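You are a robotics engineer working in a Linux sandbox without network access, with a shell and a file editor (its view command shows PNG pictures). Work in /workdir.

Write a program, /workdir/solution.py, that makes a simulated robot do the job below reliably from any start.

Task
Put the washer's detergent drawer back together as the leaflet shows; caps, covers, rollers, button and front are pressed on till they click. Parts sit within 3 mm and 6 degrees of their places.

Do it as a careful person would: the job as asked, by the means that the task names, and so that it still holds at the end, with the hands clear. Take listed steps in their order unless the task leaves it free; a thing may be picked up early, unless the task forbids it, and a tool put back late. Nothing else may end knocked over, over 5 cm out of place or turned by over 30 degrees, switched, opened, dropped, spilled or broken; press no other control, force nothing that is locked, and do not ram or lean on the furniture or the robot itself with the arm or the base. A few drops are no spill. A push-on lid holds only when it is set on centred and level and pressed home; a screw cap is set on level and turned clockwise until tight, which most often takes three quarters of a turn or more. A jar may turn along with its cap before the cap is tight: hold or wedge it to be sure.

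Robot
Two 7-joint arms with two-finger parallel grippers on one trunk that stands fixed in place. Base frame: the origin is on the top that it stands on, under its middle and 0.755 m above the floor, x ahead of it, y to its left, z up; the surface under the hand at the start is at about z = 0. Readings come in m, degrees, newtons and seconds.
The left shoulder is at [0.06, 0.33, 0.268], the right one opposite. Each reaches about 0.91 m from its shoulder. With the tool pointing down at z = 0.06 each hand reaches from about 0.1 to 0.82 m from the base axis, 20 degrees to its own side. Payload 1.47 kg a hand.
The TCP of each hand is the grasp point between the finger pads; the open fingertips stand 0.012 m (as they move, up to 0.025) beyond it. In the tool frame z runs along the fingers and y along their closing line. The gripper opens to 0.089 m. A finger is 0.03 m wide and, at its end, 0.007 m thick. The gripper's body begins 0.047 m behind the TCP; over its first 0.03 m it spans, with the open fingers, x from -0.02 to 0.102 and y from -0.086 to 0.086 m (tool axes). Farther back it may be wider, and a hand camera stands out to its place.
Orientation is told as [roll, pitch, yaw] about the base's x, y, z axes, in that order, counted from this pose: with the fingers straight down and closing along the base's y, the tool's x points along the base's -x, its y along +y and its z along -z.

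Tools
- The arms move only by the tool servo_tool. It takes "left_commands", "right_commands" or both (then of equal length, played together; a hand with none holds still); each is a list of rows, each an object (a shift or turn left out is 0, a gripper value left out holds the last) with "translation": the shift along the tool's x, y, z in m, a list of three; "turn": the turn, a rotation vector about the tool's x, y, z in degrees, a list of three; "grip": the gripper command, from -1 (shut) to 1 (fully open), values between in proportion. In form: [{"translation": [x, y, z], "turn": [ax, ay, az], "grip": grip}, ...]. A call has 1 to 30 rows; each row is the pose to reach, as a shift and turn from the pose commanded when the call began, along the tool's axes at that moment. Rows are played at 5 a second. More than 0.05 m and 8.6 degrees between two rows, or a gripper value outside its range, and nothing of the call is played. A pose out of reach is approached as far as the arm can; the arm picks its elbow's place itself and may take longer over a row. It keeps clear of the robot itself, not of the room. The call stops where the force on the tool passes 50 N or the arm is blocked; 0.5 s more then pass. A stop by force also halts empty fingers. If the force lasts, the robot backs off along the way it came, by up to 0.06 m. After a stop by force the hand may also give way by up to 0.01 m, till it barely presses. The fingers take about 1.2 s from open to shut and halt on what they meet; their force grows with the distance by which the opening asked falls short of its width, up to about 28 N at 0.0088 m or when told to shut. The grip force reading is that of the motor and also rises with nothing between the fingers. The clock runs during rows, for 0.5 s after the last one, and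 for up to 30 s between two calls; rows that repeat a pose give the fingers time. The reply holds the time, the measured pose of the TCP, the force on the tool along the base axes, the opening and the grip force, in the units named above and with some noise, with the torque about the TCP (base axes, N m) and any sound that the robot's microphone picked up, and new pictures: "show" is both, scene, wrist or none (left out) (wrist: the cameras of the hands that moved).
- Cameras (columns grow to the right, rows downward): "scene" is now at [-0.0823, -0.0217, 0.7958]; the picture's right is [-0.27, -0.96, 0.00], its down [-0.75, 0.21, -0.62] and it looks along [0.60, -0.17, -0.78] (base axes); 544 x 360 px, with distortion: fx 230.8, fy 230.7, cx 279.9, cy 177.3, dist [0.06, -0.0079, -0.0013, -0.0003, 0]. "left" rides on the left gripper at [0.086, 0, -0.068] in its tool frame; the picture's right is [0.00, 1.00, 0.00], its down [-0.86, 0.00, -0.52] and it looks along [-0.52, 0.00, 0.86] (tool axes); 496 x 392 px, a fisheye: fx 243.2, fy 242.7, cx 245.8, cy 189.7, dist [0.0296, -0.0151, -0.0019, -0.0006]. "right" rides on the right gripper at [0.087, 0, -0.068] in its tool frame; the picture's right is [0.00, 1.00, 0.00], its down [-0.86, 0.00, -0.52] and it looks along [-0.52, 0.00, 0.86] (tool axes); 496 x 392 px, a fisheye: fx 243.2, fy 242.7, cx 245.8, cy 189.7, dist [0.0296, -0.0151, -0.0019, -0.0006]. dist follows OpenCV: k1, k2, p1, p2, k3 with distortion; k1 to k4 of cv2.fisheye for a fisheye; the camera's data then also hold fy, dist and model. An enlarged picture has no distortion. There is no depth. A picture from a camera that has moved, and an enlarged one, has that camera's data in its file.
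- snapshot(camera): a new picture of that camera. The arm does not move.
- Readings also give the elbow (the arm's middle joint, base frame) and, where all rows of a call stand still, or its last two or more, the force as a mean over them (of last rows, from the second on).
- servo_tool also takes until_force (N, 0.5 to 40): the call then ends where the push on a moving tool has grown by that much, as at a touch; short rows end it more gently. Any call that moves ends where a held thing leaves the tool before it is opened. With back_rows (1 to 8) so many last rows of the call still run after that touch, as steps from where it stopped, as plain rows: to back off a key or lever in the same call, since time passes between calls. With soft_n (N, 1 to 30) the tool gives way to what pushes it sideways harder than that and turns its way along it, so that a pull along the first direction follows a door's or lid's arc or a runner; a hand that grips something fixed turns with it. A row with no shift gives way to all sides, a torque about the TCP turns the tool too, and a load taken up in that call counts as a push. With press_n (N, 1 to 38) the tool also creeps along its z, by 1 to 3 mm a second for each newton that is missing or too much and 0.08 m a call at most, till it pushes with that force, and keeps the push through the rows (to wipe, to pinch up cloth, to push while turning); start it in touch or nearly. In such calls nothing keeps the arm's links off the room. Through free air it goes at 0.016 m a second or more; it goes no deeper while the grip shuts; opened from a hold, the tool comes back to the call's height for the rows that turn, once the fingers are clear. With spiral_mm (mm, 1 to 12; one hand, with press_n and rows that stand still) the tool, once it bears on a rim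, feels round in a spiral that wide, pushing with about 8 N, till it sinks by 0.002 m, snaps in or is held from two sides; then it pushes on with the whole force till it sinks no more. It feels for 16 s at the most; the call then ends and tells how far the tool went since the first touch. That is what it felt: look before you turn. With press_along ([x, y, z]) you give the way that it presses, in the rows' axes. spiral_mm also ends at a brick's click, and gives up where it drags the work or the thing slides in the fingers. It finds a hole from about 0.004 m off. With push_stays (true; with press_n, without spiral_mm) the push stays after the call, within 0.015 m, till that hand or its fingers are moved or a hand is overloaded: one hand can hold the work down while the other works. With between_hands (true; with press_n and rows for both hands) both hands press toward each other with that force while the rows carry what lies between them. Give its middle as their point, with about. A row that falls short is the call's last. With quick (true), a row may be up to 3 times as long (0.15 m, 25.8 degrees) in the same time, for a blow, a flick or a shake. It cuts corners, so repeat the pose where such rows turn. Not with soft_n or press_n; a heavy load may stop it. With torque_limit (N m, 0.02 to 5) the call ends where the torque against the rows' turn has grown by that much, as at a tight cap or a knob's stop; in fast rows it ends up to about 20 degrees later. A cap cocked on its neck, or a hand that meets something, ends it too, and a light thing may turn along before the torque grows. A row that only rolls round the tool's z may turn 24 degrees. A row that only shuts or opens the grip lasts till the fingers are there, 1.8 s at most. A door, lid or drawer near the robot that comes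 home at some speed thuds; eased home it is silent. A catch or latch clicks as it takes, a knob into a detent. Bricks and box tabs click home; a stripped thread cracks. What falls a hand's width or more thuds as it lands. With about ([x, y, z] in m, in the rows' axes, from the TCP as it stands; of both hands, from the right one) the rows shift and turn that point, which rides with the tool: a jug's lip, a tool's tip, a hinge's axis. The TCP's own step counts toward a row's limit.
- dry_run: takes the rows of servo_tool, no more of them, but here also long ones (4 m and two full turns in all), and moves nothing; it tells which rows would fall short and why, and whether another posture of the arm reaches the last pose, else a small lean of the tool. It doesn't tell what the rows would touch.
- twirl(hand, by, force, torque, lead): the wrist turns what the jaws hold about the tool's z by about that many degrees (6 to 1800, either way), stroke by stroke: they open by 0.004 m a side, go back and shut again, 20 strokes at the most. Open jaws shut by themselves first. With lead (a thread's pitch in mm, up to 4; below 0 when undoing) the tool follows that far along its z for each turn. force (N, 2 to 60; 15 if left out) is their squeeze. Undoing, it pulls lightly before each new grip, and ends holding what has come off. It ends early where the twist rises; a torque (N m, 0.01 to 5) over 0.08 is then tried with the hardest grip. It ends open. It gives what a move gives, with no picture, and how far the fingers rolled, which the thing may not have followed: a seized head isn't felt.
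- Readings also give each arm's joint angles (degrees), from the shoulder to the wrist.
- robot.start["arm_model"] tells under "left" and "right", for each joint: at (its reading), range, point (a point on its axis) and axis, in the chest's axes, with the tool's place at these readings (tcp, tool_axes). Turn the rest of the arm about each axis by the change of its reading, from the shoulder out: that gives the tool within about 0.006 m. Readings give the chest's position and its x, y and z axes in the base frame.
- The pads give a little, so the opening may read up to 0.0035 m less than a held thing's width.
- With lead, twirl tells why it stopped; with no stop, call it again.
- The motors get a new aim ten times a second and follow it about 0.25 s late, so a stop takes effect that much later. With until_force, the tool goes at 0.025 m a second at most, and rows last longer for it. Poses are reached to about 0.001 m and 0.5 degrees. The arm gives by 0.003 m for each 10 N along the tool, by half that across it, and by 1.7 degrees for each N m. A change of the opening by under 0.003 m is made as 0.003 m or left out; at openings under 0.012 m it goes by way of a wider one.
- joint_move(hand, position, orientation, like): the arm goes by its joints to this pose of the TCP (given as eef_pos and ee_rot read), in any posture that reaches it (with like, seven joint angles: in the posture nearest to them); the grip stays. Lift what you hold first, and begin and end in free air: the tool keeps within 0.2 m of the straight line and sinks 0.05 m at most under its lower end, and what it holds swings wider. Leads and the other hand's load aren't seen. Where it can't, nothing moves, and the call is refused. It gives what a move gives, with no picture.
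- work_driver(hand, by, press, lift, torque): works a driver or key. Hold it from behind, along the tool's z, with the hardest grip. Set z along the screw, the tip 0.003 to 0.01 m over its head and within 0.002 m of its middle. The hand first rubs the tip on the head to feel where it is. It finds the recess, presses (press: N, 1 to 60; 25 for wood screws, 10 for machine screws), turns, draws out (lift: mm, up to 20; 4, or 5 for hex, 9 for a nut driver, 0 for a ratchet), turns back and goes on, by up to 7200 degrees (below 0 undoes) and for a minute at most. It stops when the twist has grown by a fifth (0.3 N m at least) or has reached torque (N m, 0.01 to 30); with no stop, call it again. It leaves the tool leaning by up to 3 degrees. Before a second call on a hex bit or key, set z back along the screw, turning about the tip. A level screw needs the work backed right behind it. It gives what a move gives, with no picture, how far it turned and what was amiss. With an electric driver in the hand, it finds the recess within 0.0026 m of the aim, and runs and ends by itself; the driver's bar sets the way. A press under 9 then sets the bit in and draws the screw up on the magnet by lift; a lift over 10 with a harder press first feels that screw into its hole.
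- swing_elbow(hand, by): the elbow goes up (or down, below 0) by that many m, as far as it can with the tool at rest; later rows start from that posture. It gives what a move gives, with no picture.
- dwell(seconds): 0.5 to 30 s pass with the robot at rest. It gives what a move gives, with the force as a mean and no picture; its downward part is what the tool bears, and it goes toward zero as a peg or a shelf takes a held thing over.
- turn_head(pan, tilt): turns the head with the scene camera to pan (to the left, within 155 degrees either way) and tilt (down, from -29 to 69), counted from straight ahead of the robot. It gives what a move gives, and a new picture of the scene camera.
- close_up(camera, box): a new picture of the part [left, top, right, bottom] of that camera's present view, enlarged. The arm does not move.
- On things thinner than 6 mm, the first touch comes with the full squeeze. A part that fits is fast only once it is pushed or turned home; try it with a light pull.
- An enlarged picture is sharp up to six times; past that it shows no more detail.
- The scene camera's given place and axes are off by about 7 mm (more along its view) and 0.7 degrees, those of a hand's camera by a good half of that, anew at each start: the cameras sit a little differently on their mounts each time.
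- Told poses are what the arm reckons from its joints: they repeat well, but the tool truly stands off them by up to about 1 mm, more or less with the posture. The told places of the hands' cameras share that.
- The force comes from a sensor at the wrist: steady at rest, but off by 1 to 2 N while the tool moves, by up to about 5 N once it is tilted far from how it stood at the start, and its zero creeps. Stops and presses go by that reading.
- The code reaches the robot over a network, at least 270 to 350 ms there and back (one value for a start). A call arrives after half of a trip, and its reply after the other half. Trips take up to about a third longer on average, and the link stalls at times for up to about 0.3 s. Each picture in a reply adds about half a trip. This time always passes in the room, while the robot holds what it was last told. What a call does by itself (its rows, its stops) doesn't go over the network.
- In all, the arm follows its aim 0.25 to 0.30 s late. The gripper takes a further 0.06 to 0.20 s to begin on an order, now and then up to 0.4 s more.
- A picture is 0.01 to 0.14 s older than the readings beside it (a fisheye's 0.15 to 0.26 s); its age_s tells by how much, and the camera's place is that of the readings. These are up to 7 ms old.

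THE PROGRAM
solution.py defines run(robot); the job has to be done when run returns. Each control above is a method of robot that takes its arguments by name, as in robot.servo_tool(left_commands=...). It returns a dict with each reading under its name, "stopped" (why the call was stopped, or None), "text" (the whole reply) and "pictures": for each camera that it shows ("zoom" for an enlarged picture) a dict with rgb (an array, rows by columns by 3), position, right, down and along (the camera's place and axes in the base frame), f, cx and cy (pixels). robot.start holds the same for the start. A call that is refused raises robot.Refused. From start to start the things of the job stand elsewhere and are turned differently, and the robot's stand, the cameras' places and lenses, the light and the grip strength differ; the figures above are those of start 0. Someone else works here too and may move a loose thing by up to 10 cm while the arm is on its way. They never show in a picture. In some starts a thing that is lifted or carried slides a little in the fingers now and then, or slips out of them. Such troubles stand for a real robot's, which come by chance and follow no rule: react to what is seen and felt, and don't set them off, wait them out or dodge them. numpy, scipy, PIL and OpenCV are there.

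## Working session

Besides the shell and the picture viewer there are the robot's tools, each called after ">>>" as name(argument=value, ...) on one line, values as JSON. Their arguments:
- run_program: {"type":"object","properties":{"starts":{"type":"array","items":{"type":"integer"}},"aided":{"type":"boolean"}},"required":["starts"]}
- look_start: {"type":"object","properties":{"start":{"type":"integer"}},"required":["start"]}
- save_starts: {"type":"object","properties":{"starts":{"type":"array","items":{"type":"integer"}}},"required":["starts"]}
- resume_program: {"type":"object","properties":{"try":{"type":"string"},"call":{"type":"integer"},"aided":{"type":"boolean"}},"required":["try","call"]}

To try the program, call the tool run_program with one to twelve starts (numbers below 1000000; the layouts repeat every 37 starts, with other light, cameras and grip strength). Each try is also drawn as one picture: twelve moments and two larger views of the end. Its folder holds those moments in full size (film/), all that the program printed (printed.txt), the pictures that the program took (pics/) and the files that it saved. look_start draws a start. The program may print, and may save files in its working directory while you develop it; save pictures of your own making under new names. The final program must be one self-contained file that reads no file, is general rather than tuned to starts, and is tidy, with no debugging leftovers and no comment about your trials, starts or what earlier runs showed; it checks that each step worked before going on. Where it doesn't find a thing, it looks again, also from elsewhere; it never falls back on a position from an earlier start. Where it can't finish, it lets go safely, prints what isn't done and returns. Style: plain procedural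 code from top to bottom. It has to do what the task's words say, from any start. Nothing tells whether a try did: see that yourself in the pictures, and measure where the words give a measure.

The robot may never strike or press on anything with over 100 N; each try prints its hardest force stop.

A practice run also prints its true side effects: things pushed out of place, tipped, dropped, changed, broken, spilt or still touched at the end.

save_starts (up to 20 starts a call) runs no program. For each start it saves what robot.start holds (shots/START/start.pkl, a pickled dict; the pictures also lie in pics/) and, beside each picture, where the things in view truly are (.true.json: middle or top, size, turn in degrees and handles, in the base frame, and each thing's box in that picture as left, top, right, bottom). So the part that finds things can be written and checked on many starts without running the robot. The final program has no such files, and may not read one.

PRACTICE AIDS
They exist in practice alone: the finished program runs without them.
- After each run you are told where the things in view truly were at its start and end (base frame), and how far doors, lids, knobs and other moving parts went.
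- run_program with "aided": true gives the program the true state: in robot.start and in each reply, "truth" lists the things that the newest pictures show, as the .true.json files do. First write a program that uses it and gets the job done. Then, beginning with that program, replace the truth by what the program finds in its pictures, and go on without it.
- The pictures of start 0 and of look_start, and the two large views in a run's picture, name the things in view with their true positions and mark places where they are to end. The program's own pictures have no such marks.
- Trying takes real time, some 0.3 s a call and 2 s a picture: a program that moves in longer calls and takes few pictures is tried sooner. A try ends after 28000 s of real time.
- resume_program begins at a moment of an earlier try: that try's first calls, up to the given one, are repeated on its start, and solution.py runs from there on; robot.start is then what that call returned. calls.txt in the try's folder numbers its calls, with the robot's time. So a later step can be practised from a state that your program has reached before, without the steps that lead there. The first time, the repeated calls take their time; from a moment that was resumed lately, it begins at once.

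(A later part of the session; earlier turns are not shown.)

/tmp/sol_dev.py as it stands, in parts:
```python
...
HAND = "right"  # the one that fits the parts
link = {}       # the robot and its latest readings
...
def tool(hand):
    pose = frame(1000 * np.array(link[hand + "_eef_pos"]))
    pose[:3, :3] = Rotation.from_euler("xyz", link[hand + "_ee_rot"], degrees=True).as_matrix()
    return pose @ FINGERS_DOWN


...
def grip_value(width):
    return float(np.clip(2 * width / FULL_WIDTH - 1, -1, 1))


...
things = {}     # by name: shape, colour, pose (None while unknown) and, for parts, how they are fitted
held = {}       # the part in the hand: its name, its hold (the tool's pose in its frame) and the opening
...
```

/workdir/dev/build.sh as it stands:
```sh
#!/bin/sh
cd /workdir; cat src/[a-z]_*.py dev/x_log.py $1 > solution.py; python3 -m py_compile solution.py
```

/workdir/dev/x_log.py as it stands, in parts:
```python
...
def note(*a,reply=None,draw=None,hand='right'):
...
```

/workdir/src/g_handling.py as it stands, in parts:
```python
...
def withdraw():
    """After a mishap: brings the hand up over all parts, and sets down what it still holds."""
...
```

```bash
cd /workdir; cat runs/026_start14/printed.txt | cut -c1-200; grep -h -B4 -A3 "front enter \[.*[1-9].*\] \[" runs/026_*/log.txt | cut -c1-150 | head -20
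cat > dev/x_chaos.py <<'E'

_ask2=ask; _dice=[None]; _DROPS={}
def ask(name,**k):
    if _dice[0] is None: _dice[0]=np.random.default_rng(int(abs(link['right_eef_pos'][1])*1e5)+_SEED)
    rows=k.get('right_commands') or []
    if name=='servo_tool' and held and len(rows)>=6 and 'until_force' not in k and _DROPS.get(held['name'],0)<1 and _dice[0].random()<_P:
        i=int(_dice[0].integers(1,len(rows)-2)); rows=[dict(r) for r in rows[:i+3]]
        rows[i]['grip']=grip_value(min(88,held['width']+8)); _DROPS[held['name']]=1
        _ask2(name,right_commands=rows); note('CHAOS',held['name'],i,tool(HAND)[:3,3].round())
        r=_ask2(name,right_commands=[{'grip':grip_value(max(0,held['width']-5))}]*3)
        r=dict(r,stopped='chaos drop'); link.update(r); return r
    return _ask2(name,**k)
_fit_part=fit_part
def fit_part(name,in_doubt):
    ok=_fit_part(name,in_doubt)
    if not ok:
        note('FAILED',name); print('FAILED',name); withdraw()
        if 'cup' in name: return False
        things[name]['fitted']=False
    return True
def look_over(names): 
    for n in names: things[n]['fitted']=True
_SEED=1; _P=0.3
E
dev/build.sh dev/x_chaos.py
```

```text
The drawer is back together.
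383 713 drawer 0.72 [0.2 -0.4 0.3 0.2 0.1 -0.0]
386 715 drawer 0.61 [-0.2 0.3 0.1 0.3 0.1 0.2]
387 715 head 0.82 [0.0 0.0 0.0 0.0 0.0 -0.0]
387 715 front in hand [0.81, 0.81] [0.7 -0.1 0.3 -0.0 -0.4 0.0] <d42>
390 723 front enter [0. 0. 0.] [-0.1 -0.1 -5.3 -0.0 0.1 0.1] [ 0.4  0.7 -1.2]
391 726 front in 0 [-0.3 -0.5 -0.8 0.2 0.1 -0.1] [-1.1  0.6  2.5]
397 740 front touch True 1.0
398 742 front press [-0.2 -0.9  4.4] [-0.3 -0.1 -0.1] 0
--
396 738 drawer 0.76 [0.2 0.1 0.4 0.1 0.1 -0.2]
399 740 drawer 0.74 [0.2 0.1 -0.1 0.1 0.1 0.2]
400 740 head 0.86 [-0.0 -0.0 0.0 0.0 -0.0 0.0]
400 740 front in hand [0.86, 0.86] [1.3 -0.9 0.4 -0.1 -0.3 -0.1] <d44>
403 748 front enter [0. 0. 0.] [0.4 0.1 -4.9 0.1 0.1 -0.1] [ 0.8  0.2 -0.4]
404 751 front in 0 [0.0 -0.4 -0.3 0.2 -0.0 0.1] [-0.7 -0.3  3.2]
410 766 front touch True 1.3
411 767 front press [0.5 0.4 3.4] [-0.9  0.4 -1.1] 0
--
416 756 drawer 0.86 [-0.9 0.2 0.2 -0.2 0.1 0.3]
419 758 drawer 0.87 [0.6 0.3 0.2 -0.2 0.1 -0.2]
```

>>> run_program(starts=[17,4,9,12], aided=true)

```text
start 17: the program ran to its end; ended at 6472 s after 1401 calls; force stops 0; side effects: dd front on the floor; picture: runs/027_start17/film.png
truly, at the start (base frame, m): detergent drawer middle [0.535, -0.18, 0.024], turned 93.0 degrees; liquid gate middle [0.529, -0.594, 0.035], turned 93.0 degrees; powder baffle middle [0.525, -0.514, 0.035], turned 93.0 degrees; prewash divider middle [0.522, -0.439, 0.035], turned 93.0 degrees; bleach cup middle [0.475, 0.01, 0.031], turned 90.0 degrees; softener cup middle [0.475, 0.083, 0.031], turned 90.0 degrees; yellow siphon cap middle [0.493, 0.157, 0.036], turned 90.0 degrees; yellow cup cover middle [0.578, 0.014, 0.018], turned 90.0 degrees; guide roller middle [0.59, -0.518, 0.012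], turned 93.0 degrees; blue siphon cap middle [0.437, 0.157, 0.036], turned 90.0 degrees; blue cup cover middle [0.578, 0.087, 0.018], turned 90.0 degrees; guide roller middle [0.587, -0.454, 0.012], turned 93.0 degrees; release button middle [0.57, 0.165, 0.019], turned 90.0 degrees; drawer front panel middle [0.457, -0.522, 0.04], turned 93.0 degrees; green drying tray middle [0.525, -0.519, 0.009], turned 93.0 degrees; detergent drawer leaflet middle [0.266, -0.202, 0.133], turned 89.0 degrees
truly, at the end (base frame, m): detergent drawer middle [0.538, -0.179, 0.024], turned 93.0 degrees; liquid gate middle [0.561, -0.178, 0.034], turned 93.0 degrees; powder baffle middle [0.471, -0.184, 0.034], turned 93.0 degrees; prewash divider middle [0.489, -0.235, 0.034], turned 93.0 degrees; bleach cup middle [0.589, -0.229, 0.03], turned 93.0 degrees; softener cup middle [0.583, -0.123, 0.03], turned 93.0 degrees; yellow siphon cap middle [0.561, -0.231, 0.043], turned 70.0 degrees; yellow cup cover middle [0.611, -0.228, 0.062], turned 93.0 degrees; guide roller middle [0.429, -0.245, 0.031], turned 111.0 degrees; blue siphon cap middle [0.555, -0.125, 0.043], turned 69.0 degrees; blue cup cover middle [0.605, -0.122, 0.062], turned 93.0 degrees; guide roller middle [0.422, -0.127, 0.031], turned 114.0 degrees; release button middle [0.473, -0.13, 0.048], turned 84.0 degrees; drawer front panel middle [0.749, 0.03, -0.744], turned -118.0 degrees; green drying tray middle [0.51, 0.095, 0.006], turned 90.0 degrees; detergent drawer leaflet middle [0.267, -0.201, 0.133], turned 89.0 degrees
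red divider: chaos drop
blue cup: chaos drop
yellow cup: chaos drop
blue cover: chaos drop
button: chaos drop
front: chaos drop
front: it is nowhere to be seen
front: there is no way to take it as it lies
front: it isn't where it was
front: it isn't where it was
front: it isn't where it was
front: it isn't where it was
front: it isn't where it was
front: it hasn't clicked
front: it hasn't clicked
front: it isn't where it was
front: it isn't where it was
FAILED front
The drawer is back together.

start 4: the program ran to its end; ended at 2108 s after 864 calls; force stops 0; side effects: none; picture: runs/027_start4/film.png
truly, at the start (base frame, m): detergent drawer middle [0.509, -0.227, 0.024], turned 95.0 degrees; liquid gate middle [0.52, -0.635, 0.035], turned 86.0 degrees; powder baffle middle [0.525, -0.555, 0.035], turned 86.0 degrees; prewash divider middle [0.53, -0.48, 0.035], turned 86.0 degrees; bleach cup middle [0.475, -0.04, 0.031], turned 90.0 degrees; softener cup middle [0.475, 0.033, 0.031], turned 90.0 degrees; yellow siphon cap middle [0.493, 0.107, 0.036], turned 90.0 degrees; yellow cup cover middle [0.578, -0.036, 0.018], turned 90.0 degrees; guide roller middle [0.59, -0.567, 0.012], turned 86.0 degrees; blue siphon cap middle [0.437, 0.107, 0.036], turned 90.0 degrees; blue cup cover middle [0.578, 0.037, 0.018], turned 90.0 degrees; guide roller middle [0.594, -0.503, 0.012], turned 86.0 degrees; release button middle [0.57, 0.115, 0.019], turned 90.0 degrees; drawer front panel middle [0.457, -0.556, 0.04], turned 86.0 degrees; green drying tray middle [0.51, 0.045, 0.006], turned 90.0 degrees; detergent drawer leaflet middle [0.26, -0.25, 0.133], turned 90.0 degrees
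truly, at the end (base frame, m): detergent drawer middle [0.547, -0.236, 0.024], turned 92.0 degrees; liquid gate middle [0.57, -0.235, 0.034], turned 92.0 degrees; powder baffle middle [0.48, -0.238, 0.034], turned 92.0 degrees; prewash divider middle [0.497, -0.29, 0.034], turned 92.0 degrees; bleach cup middle [0.597, -0.287, 0.03], turned 92.0 degrees; softener cup middle [0.594, -0.181, 0.03], turned 92.0 degrees; yellow siphon cap middle [0.569, -0.288, 0.043], turned 64.0 degrees; yellow cup cover middle [0.619, -0.286, 0.062], turned 92.0 degrees; guide roller middle [0.436, -0.299, 0.031], turned 112.0 degrees; blue siphon cap middle [0.566, -0.182, 0.043], turned 72.0 degrees; blue cup cover middle [0.616, -0.18, 0.062], turned 92.0 degrees; guide roller middle [0.432, -0.181, 0.031], turned 105.0 degrees; release button middle [0.483, -0.185, 0.048], turned -73.0 degrees; drawer front panel middle [0.662, -0.232, 0.04], turned 92.0 degrees; detergent drawer leaflet middle [0.32, -0.301, 0.133], turned 90.0 degrees; green drying tray middle [0.523, 0.042, 0.006], turned 95.0 degrees
red divider: chaos drop
grey divider: chaos drop
teal divider: chaos drop
teal divider: the hand has met something on its way down
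yellow cup: chaos drop
blue cap: chaos drop
blue cap: stopped in row 3 (right hand): the arm was blocked (upper arm on something outside); the commanded pose is now the measured one
blue cap: stopped in row 3 (right hand): the arm was blocked (upper arm on something outside); the commanded pose is now the measured one
blue cap: stopped in row 6 (right hand): the arm was blocked (upper arm on something outside); the commanded pose is now the measured one
blue cap: stopped in row 3 (right hand): the arm was blocked (upper arm on something outside); the commanded pose is now the measured one
blue cap: stopped in row 6 (right hand): the arm was blocked (upper arm on something outside); the commanded pose is now the measured one
blue cap: stopped in row 27 (right hand): the arm was blocked (upper arm on something outside); the commanded pose is now the measured one
blue cover: it isn't where it was
blue cover: chaos drop
button: chaos drop
The drawer is back together.

start 9: the program ran to its end; ended at 1344 s after 535 calls; force stops 0; side effects: none; picture: runs/027_start9/film.png
truly, at the start (base frame, m): detergent drawer middle [0.513, -0.169, 0.024], turned 78.0 degrees; liquid gate middle [0.515, -0.538, 0.035], turned 85.0 degrees; powder baffle middle [0.521, -0.458, 0.035], turned 85.0 degrees; prewash divider middle [0.527, -0.383, 0.035], turned 85.0 degrees; bleach cup middle [0.475, 0.06, 0.031], turned 90.0 degrees; softener cup middle [0.475, 0.133, 0.031], turned 90.0 degrees; yellow siphon cap middle [0.493, 0.207, 0.036], turned 90.0 degrees; yellow cup cover middle [0.578, 0.064, 0.018], turned 90.0 degrees; guide roller middle [0.586, -0.47, 0.012], turned 85.0 degrees; blue siphon cap middle [0.437, 0.207, 0.036], turned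 90.0 degrees; blue cup cover middle [0.578, 0.137, 0.018], turned 90.0 degrees; guide roller middle [0.591, -0.407, 0.012], turned 85.0 degrees; release button middle [0.57, 0.215, 0.019], turned 90.0 degrees; drawer front panel middle [0.453, -0.458, 0.04], turned 85.0 degrees; detergent drawer leaflet middle [0.257, -0.143, 0.133], turned 89.0 degrees; green drying tray middle [0.51, 0.145, 0.006], turned 90.0 degrees
truly, at the end (base frame, m): detergent drawer middle [0.515, -0.17, 0.024], turned 78.0 degrees; liquid gate middle [0.538, -0.174, 0.034], turned 78.0 degrees; powder baffle middle [0.431, -0.28, 0.002], turned 90.0 degrees; prewash divider middle [0.453, -0.21, 0.034], turned 78.0 degrees; bleach cup middle [0.52, -0.063, 0.021], turned -108.0 degrees; softener cup middle [0.574, -0.128, 0.03], turned 78.0 degrees; yellow siphon cap middle [0.493, 0.207, 0.036], turned 90.0 degrees; yellow cup cover middle [0.578, 0.064, 0.018], turned 90.0 degrees; guide roller middle [0.585, -0.47, 0.012], turned 86.0 degrees; blue siphon cap middle [0.437, 0.207, 0.036], turned 90.0 degrees; blue cup cover middle [0.578, 0.137, 0.018], turned 90.0 degrees; guide roller middle [0.59, -0.406, 0.012], turned 86.0 degrees; release button middle [0.57, 0.215, 0.019], turned 90.0 degrees; drawer front panel middle [0.452, -0.458, 0.04], turned 86.0 degrees; detergent drawer leaflet middle [0.257, -0.143, 0.133], turned 89.0 degrees; green drying tray middle [0.51, 0.145, 0.006], turned 90.0 degrees
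grey divider: chaos drop
FAILED grey divider
yellow cup: chaos drop
yellow cup: there is no way to take it as it lies
yellow cup: there is no way to take it as it lies
yellow cup: there is no way to take it as it lies
yellow cup: there is no way to take it as it lies
yellow cup: there is no way to take it as it lies
yellow cup: there is no way to take it as it lies
yellow cup: there is no way to take it as it lies
yellow cup: there is no way to take it as it lies
yellow cup: there is no way to take it as it lies
yellow cup: there is no way to take it as it lies
yellow cup: there is no way to take it as it lies
FAILED yellow cup
Not fitted: grey divider, yellow cup, blue cap, yellow cap, blue cover, yellow cover, button, left roller, right roller, front

start 12: the program ran to its end; ended at 2112 s after 850 calls; force stops 0; side effects: none; picture: runs/027_start12/film.png
truly, at the start (base frame, m): detergent drawer middle [0.504, -0.15, 0.024], turned 95.0 degrees; liquid gate middle [0.521, -0.52, 0.035], turned 89.0 degrees; powder baffle middle [0.522, -0.44, 0.035], turned 89.0 degrees; prewash divider middle [0.523, -0.365, 0.035], turned 89.0 degrees; bleach cup middle [0.475, 0.06, 0.031], turned 90.0 degrees; softener cup middle [0.475, 0.133, 0.031], turned 90.0 degrees; yellow siphon cap middle [0.493, 0.207, 0.036], turned 90.0 degrees; yellow cup cover middle [0.578, 0.064, 0.018], turned 90.0 degrees; guide roller middle [0.587, -0.448, 0.012], turned 89.0 degrees; blue siphon cap middle [0.437, 0.207, 0.036], turned 90.0 degrees; blue cup cover middle [0.578, 0.137, 0.018], turned 90.0 degrees; guide roller middle [0.588, -0.384, 0.012], turned 89.0 degrees; release button middle [0.57, 0.215, 0.019], turned 90.0 degrees; drawer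 front panel middle [0.454, -0.444, 0.04], turned 89.0 degrees; detergent drawer leaflet middle [0.26, -0.15, 0.133], turned 90.0 degrees; green drying tray middle [0.51, 0.145, 0.006], turned 90.0 degrees
truly, at the end (base frame, m): detergent drawer middle [0.511, -0.148, 0.024], turned 95.0 degrees; liquid gate middle [0.534, -0.146, 0.034], turned 96.0 degrees; powder baffle middle [0.445, -0.154, 0.034], turned 95.0 degrees; prewash divider middle [0.555, -0.27, 0.002], turned 60.0 degrees; bleach cup middle [0.565, -0.197, 0.03], turned 95.0 degrees; softener cup middle [0.555, -0.091, 0.03], turned 95.0 degrees; yellow siphon cap middle [0.537, -0.199, 0.043], turned 70.0 degrees; yellow cup cover middle [0.587, -0.195, 0.062], turned 95.0 degrees; guide roller middle [0.404, -0.218, 0.031], turned 105.0 degrees; blue siphon cap middle [0.527, -0.094, 0.043], turned 82.0 degrees; blue cup cover middle [0.577, -0.089, 0.062], turned 95.0 degrees; guide roller middle [0.393, -0.1, 0.031], turned 93.0 degrees; release button middle [0.445, -0.101, 0.048], turned 25.0 degrees; drawer front panel middle [0.626, -0.138, 0.04], turned 95.0 degrees; detergent drawer leaflet middle [0.261, -0.15, 0.133], turned 90.0 degrees; green drying tray middle [0.51, 0.145, 0.006], turned 90.0 degrees
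red divider: chaos drop
red divider: it has slipped out of the fingers
FAILED red divider
yellow cup: chaos drop
blue cap: chaos drop
yellow cap: chaos drop
button: chaos drop
left roller: chaos drop
right roller: chaos drop
The drawer is back together.
```

```bash
cd /workdir; grep "grey divider" runs/027_start9/log.txt | cut -c1-190 | sed -n 6,34p; echo; grep "red divider" runs/027_start12/log.txt | cut -c1-190 | sed -n 6,30p
```

```text
61 144 CHAOS grey divider 5 [ 479. -286.  154.]
62 146 MISHAP grey divider chaos drop [ 479. -287.  154.]
73 164 grey divider recognised 0.73 [0.73, 0.73, 0.73, 0.73, 0.73]
73 164 grey divider inspected [ 479. -287.   20.] 0.73 off [0.2, -0.3, -0.0] yaw -72.9 tilt 93 <d9>
73 164 grey divider plan False 25
77 193 grey divider seen 0.76 [-0.9 -0.1 -0.2 -0.1 0.9 -0.1] off [0.2, -0.3, -0.0] yaw -72.9 tilt 93 [ 451. -299.   28.  -25.    4.    0.   73.] 60.0 <d10>
81 201 grey divider down True True [-2.2 0.1 2.6 0.1 -0.1 -0.2]
82 203 grey divider gripped 60.0 [-2.5  1.8  6.3]
85 211 grey divider set down True [-0.2 0.2 -1.5 0.0 0.2 -0.3] [ 429. -272.   23.  -12.    0.    0.   90.] 90
98 236 grey divider recognised 0.76 [0.76, 0.76, 0.76, 0.76, 0.76]
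98 236 grey divider inspected [ 431. -279.   20.] 0.76 off [-0.0, -0.5, -0.5] yaw -6.9 tilt 90 <d11>
98 236 grey divider plan False 24
102 265 grey divider seen 0.76 [0.7 -0.2 0.1 -0.1 -1.2 0.2] off [-0.0, -0.5, -0.5] yaw -6.9 tilt 90 [ 402. -279.   25.   -0.   -1.    0.  181.] 25.6 <d12>
106 274 grey divider down True True [0.2 0.7 0.7 0.0 -0.1 0.2]
107 276 grey divider gripped 26.0 [ 0.2 -0.3  3.2]
110 283 grey divider set down True [-0.4 0.3 0.3 -0.0 -0.2 0.0] [ 405. -279.   26.   -0.   -0.    0.  180.] 90
123 305 grey divider recognised 0.75 [0.75, 0.75, 0.75, 0.75, 0.75]
123 305 grey divider inspected [ 430. -280.   20.] 0.75 off [0.1, -0.6, -0.5] yaw 1.8 tilt 90 <d13>
123 305 grey divider plan False 23
127 334 grey divider seen 0.73 [0.7 -0.3 0.2 -0.2 -1.0 0.1] off [0.1, -0.6, -0.5] yaw 1.8 tilt 90 [ 403. -280.   25.   -0.   -1.    0.  180.] 25.6 <d14>
131 343 grey divider down True True [0.1 -0.5 0.8 -0.1 -0.1 0.0]
132 345 grey divider gripped 26.0 [0.9 0.6 3.5]
135 352 grey divider set down True [0.3 0.2 0.2 0.0 -0.0 -0.0] [ 404. -279.   26.    0.   -0.    0.  180.] 90
148 374 grey divider recognised 0.76 [0.76, 0.76, 0.76, 0.76, 0.76]
148 374 grey divider inspected [ 431. -279.   20.] 0.76 off [-0.1, -0.5, -0.5] yaw -3.1 tilt 90 <d15>
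148 374 grey divider plan False 22
152 403 grey divider seen 0.77 [0.4 -0.2 0.2 -0.1 -0.8 0.1] off [-0.1, -0.5, -0.5] yaw -3.1 tilt 90 [ 404. -279.   25.   -0.   -1.    0.  180.] 25.6 <d16>
156 411 grey divider down True True [0.3 0.4 0.9 -0.1 -0.1 -0.1]
157 414 grey divider gripped 26.0 [-0.2 -0.7  4.8]

38 112 CHAOS red divider 3 [ 474. -247.  154.]
39 114 MISHAP red divider chaos drop [ 474. -247.  154.]
50 134 red divider recognised 0.61 [0.61, 0.61, 0.61, 0.61, 0.61]
50 134 red divider inspected [ 474. -247.   20.] 0.61 off [0.4, -1.4, -0.5] yaw 78.4 tilt 90 <d6>
50 134 red divider plan False 22
54 172 red divider seen 0.72 [-0.8 0.1 0.0 -0.1 -0.2 -0.5] off [0.4, -1.4, -0.5] yaw 78.4 tilt 90 [ 466. -281.   22.    1.   -0.    0.  239.] 60.0 <d7>
58 181 red divider down True True [-0.2 0.4 2.0 -0.1 -0.1 0.0]
59 183 red divider gripped 60.1 [-1.7  0.6  2.8]
62 191 red divider set down True [0.1 0.5 -1.9 0.0 0.0 0.3] [ 535. -277.   21.   -0.    0.    0.  240.] 90
75 214 red divider recognised 0.67 [0.67, 0.67, 0.67, 0.66, 0.66]
75 214 red divider inspected [ 538. -271.   20.] 0.67 off [-0.2, -1.7, -0.5] yaw -26.1 tilt 90 <d8>
75 214 red divider plan False 47
79 252 red divider seen 0.75 [-0.0 -0.3 0.0 -0.4 0.3 -0.1] off [-0.2, -1.7, -0.5] yaw -26.1 tilt 90 [ 536. -277.   22.    0.    0.   -0.  240.] 60.0 <d9>
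83 261 red divider down True True [-0.1 0.4 3.8 0.1 0.2 0.1]
84 264 red divider gripped 60.1 [-0.8  1.2  5.6]
87 272 red divider set down True [0.3 0.0 -0.2 0.0 0.0 -0.0] [ 543. -276.   21.    0.   -0.    0.  240.] 90
100 295 red divider recognised 0.64 [0.64, 0.64, 0.64, 0.64, 0.64]
100 295 red divider inspected [ 546. -271.   20.] 0.64 off [-0.3, -1.0, -0.5] yaw -13.0 tilt 90 <d10>
100 295 red divider plan False 53
104 334 red divider seen 0.78 [-0.3 -0.4 -0.3 -0.2 0.3 0.2] off [-0.3, -1.0, -0.5] yaw -13.0 tilt 90 [ 544. -277.   21.   -0.    0.    0.  240.] 60.0 <d11>
108 342 red divider down True True [0.2 -0.2 3.7 -0.0 0.0 0.2]
109 344 red divider gripped 60.1 [-0.2  1.1  5. ]
112 352 MISHAP red divider it has slipped out of the fingers [ 544. -275.   25.]
123 372 red divider recognised 0.69 [0.69, 0.68, 0.68, 0.68, 0.67]
123 372 red divider inspected [ 546. -270.   20.] 0.69 off [0.8, -2.0, -0.5] yaw 3.9 tilt 90 <d12>
```

```bash
cd /workdir; wc -l src/*.py; cat dev/build.sh; ls runs | tail -20
```

```text
  210 src/a_shapes.py
  213 src/b_arms.py
  290 src/c_vision.py
  191 src/d_things.py
  286 src/e_finding.py
  171 src/f_plans.py
  239 src/g_handling.py
  113 src/h_leaflet.py
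   40 src/z_run.py
 1753 total
#!/bin/sh
cd /workdir; cat src/[a-z]_*.py dev/x_log.py $1 > solution.py; python3 -m py_compile solution.py
024_start22
024_start6
024_start7
025_start16
026_start14
026_start15
026_start17
026_start20
026_start21
026_start22
026_start23
026_start26
026_start27
026_start28
026_start30
026_start32
027_start12
027_start17
027_start4
027_start9
```

```bash
cd /workdir; cat src/a_*.py src/b_*.py
```

```text
"""Puts the washer's detergent drawer back together.

Lengths are in mm, angles in degrees, and poses are 4 x 4 matrices in the robot's base frame.
Every thing is found by laying a model of its edges over the camera pictures. A check that fails
raises RuntimeError; the part is then looked for again, and its step is repeated.
"""
import cv2
import numpy as np
from numpy.linalg import inv, norm
from scipy.spatial import cKDTree
from scipy.spatial.transform import Rotation

# ---------------------------------------------------------------------------------- frames

X, Y, Z = np.eye(3)


def frame(at=(0, 0, 0), turn=(0, 0, 0)):
    """The pose (or stack of poses) with this origin and this rotation vector."""
    at, turn = np.asarray(at, float), np.asarray(turn, float)
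    pose = np.zeros(np.broadcast_shapes(at.shape, turn.shape)[:-1] + (4, 4))
    pose[..., :3, :3] = Rotation.from_rotvec(turn, degrees=True).as_matrix()
    pose[..., :3, 3] = at
    pose[..., 3, 3] = 1
    return pose


def spin(angle):
    return frame(turn=angle * Z)


def carry(pose, points):
    return np.asarray(points, float) @ pose[:3, :3].T + pose[:3, 3]


def raised(pose, height):
    return frame(height * Z) @ pose


def turn_of(pose):
    return Rotation.from_matrix(pose[:3, :3]).as_rotvec(degrees=True)


def yaw_of(pose):
    return np.degrees(np.arctan2(pose[1, 0], pose[0, 0]))


def tilt_of(pose):
    return np.degrees(np.arccos(np.clip(pose[2, 2], -1, 1)))


def angle_between(a, b):
    return np.degrees(np.arccos(np.clip(unit(a) @ unit(b), -1, 1)))


def aligning(a, b):
    """The shortest turn that takes the direction a to b."""
    axis = np.cross(a, b)
    return frame(turn=angle_between(a, b) * unit(axis if norm(axis) > 1e-6 else np.cross(a, X + 2 * Y)))


def about(point, motion):
    """The motion with its turn taken about this point."""
    return frame(point) @ motion @ frame(-np.asarray(point))


def bearing(angle):
    return np.array([np.cos(np.radians(angle)), np.sin(np.radians(angle)), 0])


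def unit(vectors):
    return vectors / np.maximum(norm(vectors, axis=-1, keepdims=True), 1e-9)


# ---------------------------------------------------------------------------------- shapes


def box(x0, x1, y0, y1, z0, z1):
    return [min(x0, x1), min(y0, y1), z0], [max(x0, x1), max(y0, y1), z1]


def drum(x, y, radius, z0, z1, top_radius=None):
    return x, y, radius, top_radius or radius, z0, z1


def inside(shape, points, margin=0.0):
    """Which points lie in the shape grown by the margin."""
    points = points[:, None]
    low, high = shape["boxes"][:, 0] - margin, shape["boxes"][:, 1] + margin
    x, y, r0, r1, z0, z1 = shape["drums"].T
    z = points[..., 2]
    radius = r0 + (r1 - r0) * np.clip((z - z0) / (z1 - z0), 0, 1) + margin
    in_drum = (np.hypot(points[..., 0] - x, points[..., 1] - y) < radius) & (z > z0 - margin) & (z < z1 + margin)
    return ((points > low) & (points < high)).all(2).any(1) | in_drum.any(1)


def screened(shape, points, eye, shrink=0.15):
    """Which points the shape hides from the eye."""
    ray = eye - points
    ray = np.where(np.abs(ray) < 1e-6, 1e-6, ray)[:, None]
    points = points[:, None]
    a, b = (shape["boxes"][:, 0] + shrink - points) / ray, (shape["boxes"][:, 1] - shrink - points) / ray
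    enter, leave = np.minimum(a, b).max(2), np.maximum(a, b).min(2)
    hidden = ((enter < leave) & (leave > 0) & (enter < 1)).any(1)
    x, y, r0, r1, z0, z1 = shape["drums"].T
    dx, dy = points[..., 0] - x, points[..., 1] - y
    square, mixed = ray[..., 0] ** 2 + ray[..., 1] ** 2, dx * ray[..., 0] + dy * ray[..., 1]
    gap = mixed ** 2 - square * (dx ** 2 + dy ** 2 - (np.minimum(r0, r1) - shrink) ** 2)
    root = np.sqrt(np.maximum(gap, 0))
    a, b = (z0 + shrink - points[..., 2]) / ray[..., 2], (z1 - shrink - points[..., 2]) / ray[..., 2]
    enter = np.maximum((-mixed - root) / square, np.minimum(a, b))
    leave = np.minimum((-mixed + root) / square, np.maximum(a, b))
    return hidden | ((gap > 0) & (enter < leave) & (leave > 0) & (enter < 1)).any(1)


def steps(start, end, step):
    count = max(1, int(round(abs(end - start) / step)))
    return start + (np.arange(count) + 0.5) * (end - start) / count


def solid(boxes=(), drums=(), rings=(), step=1.5):
    """A shape made of boxes and upright drums, with points along its outer edges and on its skin."""
    shape = {"boxes": np.array(boxes, float).reshape(-1, 2, 3), "drums": np.array(drums, float).reshape(-1, 6)}
    points, along, skin = [], [], []
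    for corners in shape["boxes"]:
        for axis in range(3):
            a, b = (axis + 1) % 3, (axis + 2) % 3
            run = steps(*corners[:, axis], step)
            across = [0.2 * (i * np.eye(3)[a] + j * np.eye(3)[b]) for i in (-1, 1) for j in (-1, 1)]
            for at_a in corners[:, a]:
                for at_b in corners[:, b]:
                    edge = np.zeros((len(run), 3))
                    edge[:, axis], edge[:, a], edge[:, b] = run, at_a, at_b
                    edge = edge[sum(inside(shape, edge + shift).astype(int) for shift in across) == 1]
                    points.append(edge)
                    along.append(np.tile(np.eye(3)[axis], (len(edge), 1)))
        spans = [np.linspace(low, high, 2 + int((high - low) / (3 * step))) for low, high in corners.T]
        skin.append(np.stack(np.meshgrid(*spans), -1).reshape(-1, 3))
    circles = list(rings)
    for x, y, r0, r1, z0, z1 in shape["drums"]:
        circles += [(x, y, r0, z0), (x, y, r1, z1)]
        skin += [[x, y, z] + r0 * bearing(angle)[None] for z in np.linspace(z0, z1, 2 + int((z1 - z0) / (3 * step)))
                 for angle in range(0, 360, 30)]
    for x, y, radius, z in dict.fromkeys(circles):
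        outward = np.array([bearing(angle) for angle in steps(0, 360, 57 * step / max(radius, 5))])
        edge = [x, y, z] + radius * outward
        if (x, y, radius, z) not in rings:
            free = ~inside(shape, edge + 0.3 * outward, 0.05)
            edge, outward = edge[free], outward[free]
        points.append(edge)
        along.append(np.cross(Z, outward))
    skin = np.vstack(skin)
    shape.update(points=np.vstack(points), along=np.vstack(along), step=step, skin=skin[~inside(shape, skin, -0.3)],
                 middle=(skin.min(0) + skin.max(0)) / 2, radius=norm(np.ptp(skin, axis=0)) / 2)
    return shape


def walls(length, width, height, thick, floor):
    return [box(-length, length, -width, width, 0, floor)] + [
        wall for side in (-1, 1) for wall in (box(-length, length, side * width, side * (width - thick), 0, height),
                                              box(side * length, side * (length - thick), -width, width, 0, height))]


def drawer_shape():
    """The drawer: x runs toward its front, y to the left."""
    boxes, drums = walls(100, 78, 42, 3, 4) + [box(100, 123, -70, 70, 0, 4.5)], []
    for side in (-1, 1):
        boxes += [box(-100, 100, 28 * side, 31 * side, 0, 42), box(-8, -5, 31 * side, 75 * side, 0, 30),
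                  box(-129, -100, 44 * side, 74 * side, 0, 23.5)]
        for x, y, foot, top in (-116, 59 * side, 23.5, 39), (112, 55 * side, 4, 34):
            drums += [drum(x, y, 4, foot, top - 2), drum(x, y, 4, top - 2, top, 2.5)]
        for x, y, half in (-70, 0, 28), (20, 0, 28), (-55, -53, 22):
            for rib in (-1, 1):
                span = y + side * half, y + side * (half - 4)
                boxes += [box(x + 1.9 * rib, x + 4.9 * rib, *span, 3, 38), box(x + 3.7 * rib, x + 4.9 * rib, *span, 3, 42)]
    drums += [drum(-65, 53, 11, 3, 33), drum(-65, 53, 5, 33, 45), drum(-65, 53, 5, 45, 47, 3.5)]
    return solid(boxes, drums, step=2)


def divider_shape(half):
    return solid([box(-1.5, 1.5, -half, half, 4, 38), box(-1.5, 1.5, 3 - half, half - 3, 0, 4),
                  box(-1.5, 1.5, -12.8, 12.8, 38, 60)], step=1)


DRAWER = drawer_shape()
NARROW_DIVIDER, WIDE_DIVIDER = divider_shape(21.15), divider_shape(27.15)
CUP = solid(walls(50, 21.4, 52, 2.4, 2.4) + [box(-6, -3.6, -19, 19, 41, 52)],
            [drum(-28, 0, 5, 2.4, 40), drum(-28, 0, 5, 40, 42, 3.5)])
CAP = solid(drums=[drum(0, 0, 9, 0, 60.5), drum(0, 0, 9, 60.5, 62, 7.5)], rings=[(0, 0, 9.05, 39.5), (0, 0, 5.6, 0)], step=1)
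COVER = solid([box(-25, 25, -18.5, 18.5, 0, 7), box(-28, 28, -21.5, 21.5, 7, 9.5), box(-15, 15, -2, 2, 9.5, 26)], step=1)
BUTTON = solid(drums=[drum(0, 0, 11, 0, 17.6), drum(0, 0, 15, 17.6, 26.7), drum(0, 0, 15, 26.7, 28, 13.6)], step=1)
ROLLER = solid(drums=[drum(0, 0, 12, 0, 14)], rings=[(0, 0, 5.3, 0), (0, 0, 5.3, 14)], step=1)
FRONT = solid([box(-11, 11, -88, 88, 0, 70)], step=2)
TRAY = solid(walls(115, 130, 11, 4, 5), step=2)
HOLDER = solid([box(-6, 6, -16, 16, 0, 12)])
LEAFLET = solid([box(-150, 150, -210, 210, -4, 0)], step=5)


def fingertip(width):
    """How far the fingertips stand beyond the TCP at this opening."""
    return np.sqrt(55 ** 2 - (width / 2 - 8.9) ** 2) - 29.7


def hand_boxes(width):
    """The body, camera, fingers and knuckles of a hand, in its tool frame."""
    tip, boxes = fingertip(width), [box(-20, 20, -50, 50, -80, -47), box(-42, 42, -52, 52, -290, -80), box(20, 102, -22, 22, -110, -47)]
    for side in (-1, 1):
        for thick, begin, end in (7, 0, 13), (13, 13, 36), (22, 36, 52), (38, 52, 66), (46, 66, 90):
            boxes.append(box(-15, 15, side * width / 2, side * (width / 2 + thick), tip - end, tip - begin))
    return boxes


# ---------------------------------------------------------------------------------- arms

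SHOULDER = {"left": np.array([60, 330, 268.0]), "right": np.array([60, -330, 268.0])}
FINGERS_DOWN = np.diag([-1.0, 1, -1, 1])
FULL_WIDTH = 88.8
HAND = "right"  # the one that fits the parts

link = {}       # the robot and its latest readings
aims = {}       # the pose that each hand is commanded to
lenses = {}     # for each camera: a whole picture, its told place, the correction to that, and its colour cast


def ask(name, **arguments):
    reply = getattr(link["robot"], name)(**arguments)
    link.update(reply)
    link["clicks"] += "snap" in str(reply.get("heard"))
    return reply


def tool(hand):
    pose = frame(1000 * np.array(link[hand + "_eef_pos"]))
    pose[:3, :3] = Rotation.from_euler("xyz", link[hand + "_ee_rot"], degrees=True).as_matrix()
    return pose @ FINGERS_DOWN


def opening(hand):
    return 1000 * link[hand + "_width"]


def tool_pose(at, yaw, lean=0):
    """Fingers down, turned by the yaw, then leaning their tips toward the camera's side."""
    return frame(at) @ spin(yaw) @ frame(turn=lean * Y) @ FINGERS_DOWN


def outward(hand, at):
    return np.degrees(np.arctan2(at[1] - SHOULDER[hand][1], at[0] - SHOULDER[hand][0]))


def stance(hand, pose):
    """A tool pose as place, lean and yaw, the yaw counted so that no path crosses the wrist's stop."""
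    axis = np.cross(-Z, pose[:3, 2])
    lean = unit(axis) * np.degrees(np.arctan2(norm(axis), -pose[2, 2]))
    stop = outward(hand, pose[:3, 3])
    yaw = (yaw_of(frame(turn=-lean) @ pose @ FINGERS_DOWN) - stop) % 360 + stop
    return np.r_[pose[:3, 3], lean, yaw]


def lean_of(pose):
    return angle_between(pose[:3, 2], -Z)


def drawn_back(pose, distance):
    return pose @ frame(-distance * Z)


def wrist(hand, pose):
    """The middle of the wrist, which sits beside the tool's axis, toward the shoulder."""
    arm = SHOULDER[hand] - carry(pose, -247 * Z)
    return SHOULDER[hand] - arm + 76 * unit(arm - (arm @ pose[:3, 2]) * pose[:3, 2])


def reaches(hand, pose):
    return 200 < norm(wrist(hand, pose) - SHOULDER[hand]) < 632 and 30 < stance(hand, pose)[6] - outward(hand, pose[:3, 3]) < 330


def grip_value(width):
    return float(np.clip(2 * width / FULL_WIDTH - 1, -1, 1))


def route(hand, start, goals, pace=35, rest=0):
    """Poses at most pace mm apart that lead through the goals, with rest more at each."""
    path, here = [], stance(hand, start)
    for goal in goals:
        change = stance(hand, goal) - here
        count = int(max(1, np.ceil(norm(change[:3]) / pace), np.ceil((norm(change[3:6]) + abs(change[6])) / min(8, 2 * pace))))
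        for step in here + change * np.arange(1, count + 1)[:, None] / count:
            path.append(frame(step[:3], step[3:6]) @ spin(step[6]) @ FINGERS_DOWN)
        path += path[-1:] * rest
        here = here + change
    return path


def rows_for(hand, path):
    return [{"translation": (step[:3, 3] / 1000).tolist(), "turn": turn_of(step).tolist()} for step in inv(aims[hand]) @ np.array(path)]


def passable(hand, *goals):
    """Whether the arm could follow the tool through the goals."""
    path = route(hand, aims[hand], goals)
    rows = rows_for(hand, path[::-1 - len(path) // 30][::-1])
    return "fall short" not in link["robot"].dry_run(**{hand + "_commands": rows})["text"]


def play(paths, width=None, **options):
    """Takes each hand along its list of poses. Returns whether that was ended by the touch that the options ask for."""
    while any(paths.values()):
        count = min(next((i for i, pose in enumerate(path[:30]) if norm(turn_of(inv(aims[hand]) @ pose)) > 165), min(30, len(path)))
                    for hand, path in paths.items())
        commands = {hand + "_commands": rows_for(hand, path[:count]) for hand, path in paths.items()}
        for rows in commands.values() if width is not None else []:
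            rows[0]["grip"] = grip_value(width)
        stopped = ask("servo_tool", **commands, **options)["stopped"]
        if not stopped and "out of reach" in link["text"] and any(offset(path[count - 1], tool(hand)) > 4 for hand, path in paths.items()):
            stopped = "the arm has fallen short"
        touched = "as much as was asked" in str(stopped)
        for hand, path in paths.items():
            aims[hand] = halted_at(hand, [aims[hand]] + path[:count]) if touched else tool(hand) if stopped else path[count - 1]
        if touched:
            return True
        if stopped:
            raise RuntimeError(stopped)
        paths = {hand: path[count:] for hand, path in paths.items()}
    return False


def move(hand, *goals, pace=35, rest=1, **options):
    return play({hand: route(hand, aims[hand], goals, pace, rest)}, **options)


def halted_at(hand, path):
    """Where a stop has left the commanded pose: on the path, abreast of the tool."""
    between = [a @ frame(share * (inv(a) @ b)[:3, 3], share * turn_of(inv(a) @ b))
               for a, b in zip(path, path[1:]) for share in np.linspace(0, 1, 21)]
    nearest = min(between, key=lambda pose: offset(pose, tool(hand)))
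    return nearest if offset(nearest, tool(hand)) < 4 else tool(hand)


def offset(pose, other):
    return norm(pose[:3, 3] - other[:3, 3]) + norm(turn_of(inv(pose) @ other))


def trim_aim(hand):
    """In free air the tool stands at its commanded pose, so their difference is an error in the reckoning."""
    error = inv(aims[hand]) @ tool(hand)
    share = 0.3 if offset(np.eye(4), error) < 2 else 1
    aims[hand] = aims[hand] @ frame(share * error[:3, 3], share * turn_of(error))


def force(hand):
    return np.array(link[hand + "_contact_force"])


def set_fingers(hand, width):
    ask("servo_tool", **{hand + "_commands": [{"grip": grip_value(width)}] * 3})


def unfold(hand, at):
    """Brings the arm into its elbow-up posture, with the camera on the far side of the hand."""
    swing = outward(hand, at) * (1 if hand == "right" else -1)
    ask("joint_move", hand=hand, position=(np.array(at) / 1000).tolist(), orientation=[0, 0, 180],
        like=[swing, 0, 0, 90, 0, 90, swing])
    aims[hand] = tool(hand)


# ---------------------------------------------------------------------------------- pictures


def camera_pose(picture):
    pose = frame(1000 * np.array(picture["position"]))
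    pose[:3, :3] = Rotation.from_matrix(np.c_[picture["right"], picture["down"], picture["along"]]).as_matrix()
    return pose


def robot_parts():
    """Shapes and poses of the hands and arms, for what they hide."""
    parts = []
    for hand in SHOULDER:
        pose = tool(hand)
        parts.append(({"boxes": np.array(hand_boxes(opening(hand))), "drums": np.zeros((0, 6))}, pose))
        joints = [SHOULDER[hand] * [1, 1, 0], SHOULDER[hand], 1000 * np.array(link[hand + "_elbow"]), carry(pose, -247 * Z)]
        for a, b in zip(joints, joints[1:]):
            limb = frame(a)
            limb[:3, :3] = Rotation.align_vectors([b - a], [Z])[0].as_matrix()
            parts.append(({"boxes": np.zeros((0, 2, 3)), "drums": np.array([drum(0, 0, 80, -50, norm(b - a) + 50)])}, limb))
    return parts


def look(camera, point, radius):
    """A close-up of the ball around the point."""
    lens = lenses[camera]
    whole = lens["picture"]
    ray = carry(inv((tool(camera) if camera in SHOULDER else np.eye(4)) @ lens["place"] @ lens["correction"]), point)
    spread = np.arctan2(norm(ray[:2]), ray[2]) + np.arctan(radius / norm(ray)) * np.array([-1, 1])
    if whole["model"] != "fisheye":
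        spread = np.tan(spread.clip(-1.2, 1.2))
    spread = whole["f"] * spread * (1 + whole["dist"][0] * spread ** 2 + whole["dist"][1] * spread ** 4)
    half = np.clip(np.ptp(spread) / 2, 42, 150)
    size = np.array(whole["rgb"].shape[1::-1])
    middle = np.clip([whole["cx"], whole["cy"]] + spread.mean() * unit(ray[:2]), half, size - half)
    corners = [int(value) for value in np.r_[middle - half, middle + half]]
    picture = ask("close_up", camera=camera, box=corners)["pictures"]["zoom"]
    rgb = np.asarray(picture["rgb"])
    return {"rgb": rgb, "f": picture["f"], "centre": np.array([picture["cx"], picture["cy"]]), "told": camera_pose(picture),
            "camera": camera, "robot": robot_parts(), "unknown": np.ones(rgb.shape[:2], np.uint8)}


def viewpoint(point, distance, yaw, slant, lean=0):
    """The tool pose from which the camera sees the point at this distance and slant from the vertical."""
    pose = tool_pose((0, 0, 0), yaw, lean)
    eye = point + distance * (np.cos(np.radians(slant)) * Z - np.sin(np.radians(slant)) * bearing(yaw))
    return frame(eye - carry(pose, lenses[HAND]["place"][:3, 3])) @ pose


def connect(robot):
    link.clear()
    link.update(robot.start, robot=robot, clicks=0)
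    aims.update({hand: tool(hand) for hand in SHOULDER})
    pictures = dict(robot.start["pictures"], **ask("turn_head", pan=-16, tilt=52)["pictures"])
    for camera, picture in pictures.items():
        lenses[camera] = {"picture": picture, "place": inv(aims.get(camera, np.eye(4))) @ camera_pose(picture),
                          "correction": np.eye(4), "white": np.array([1.1, 1, 0.9])}
```

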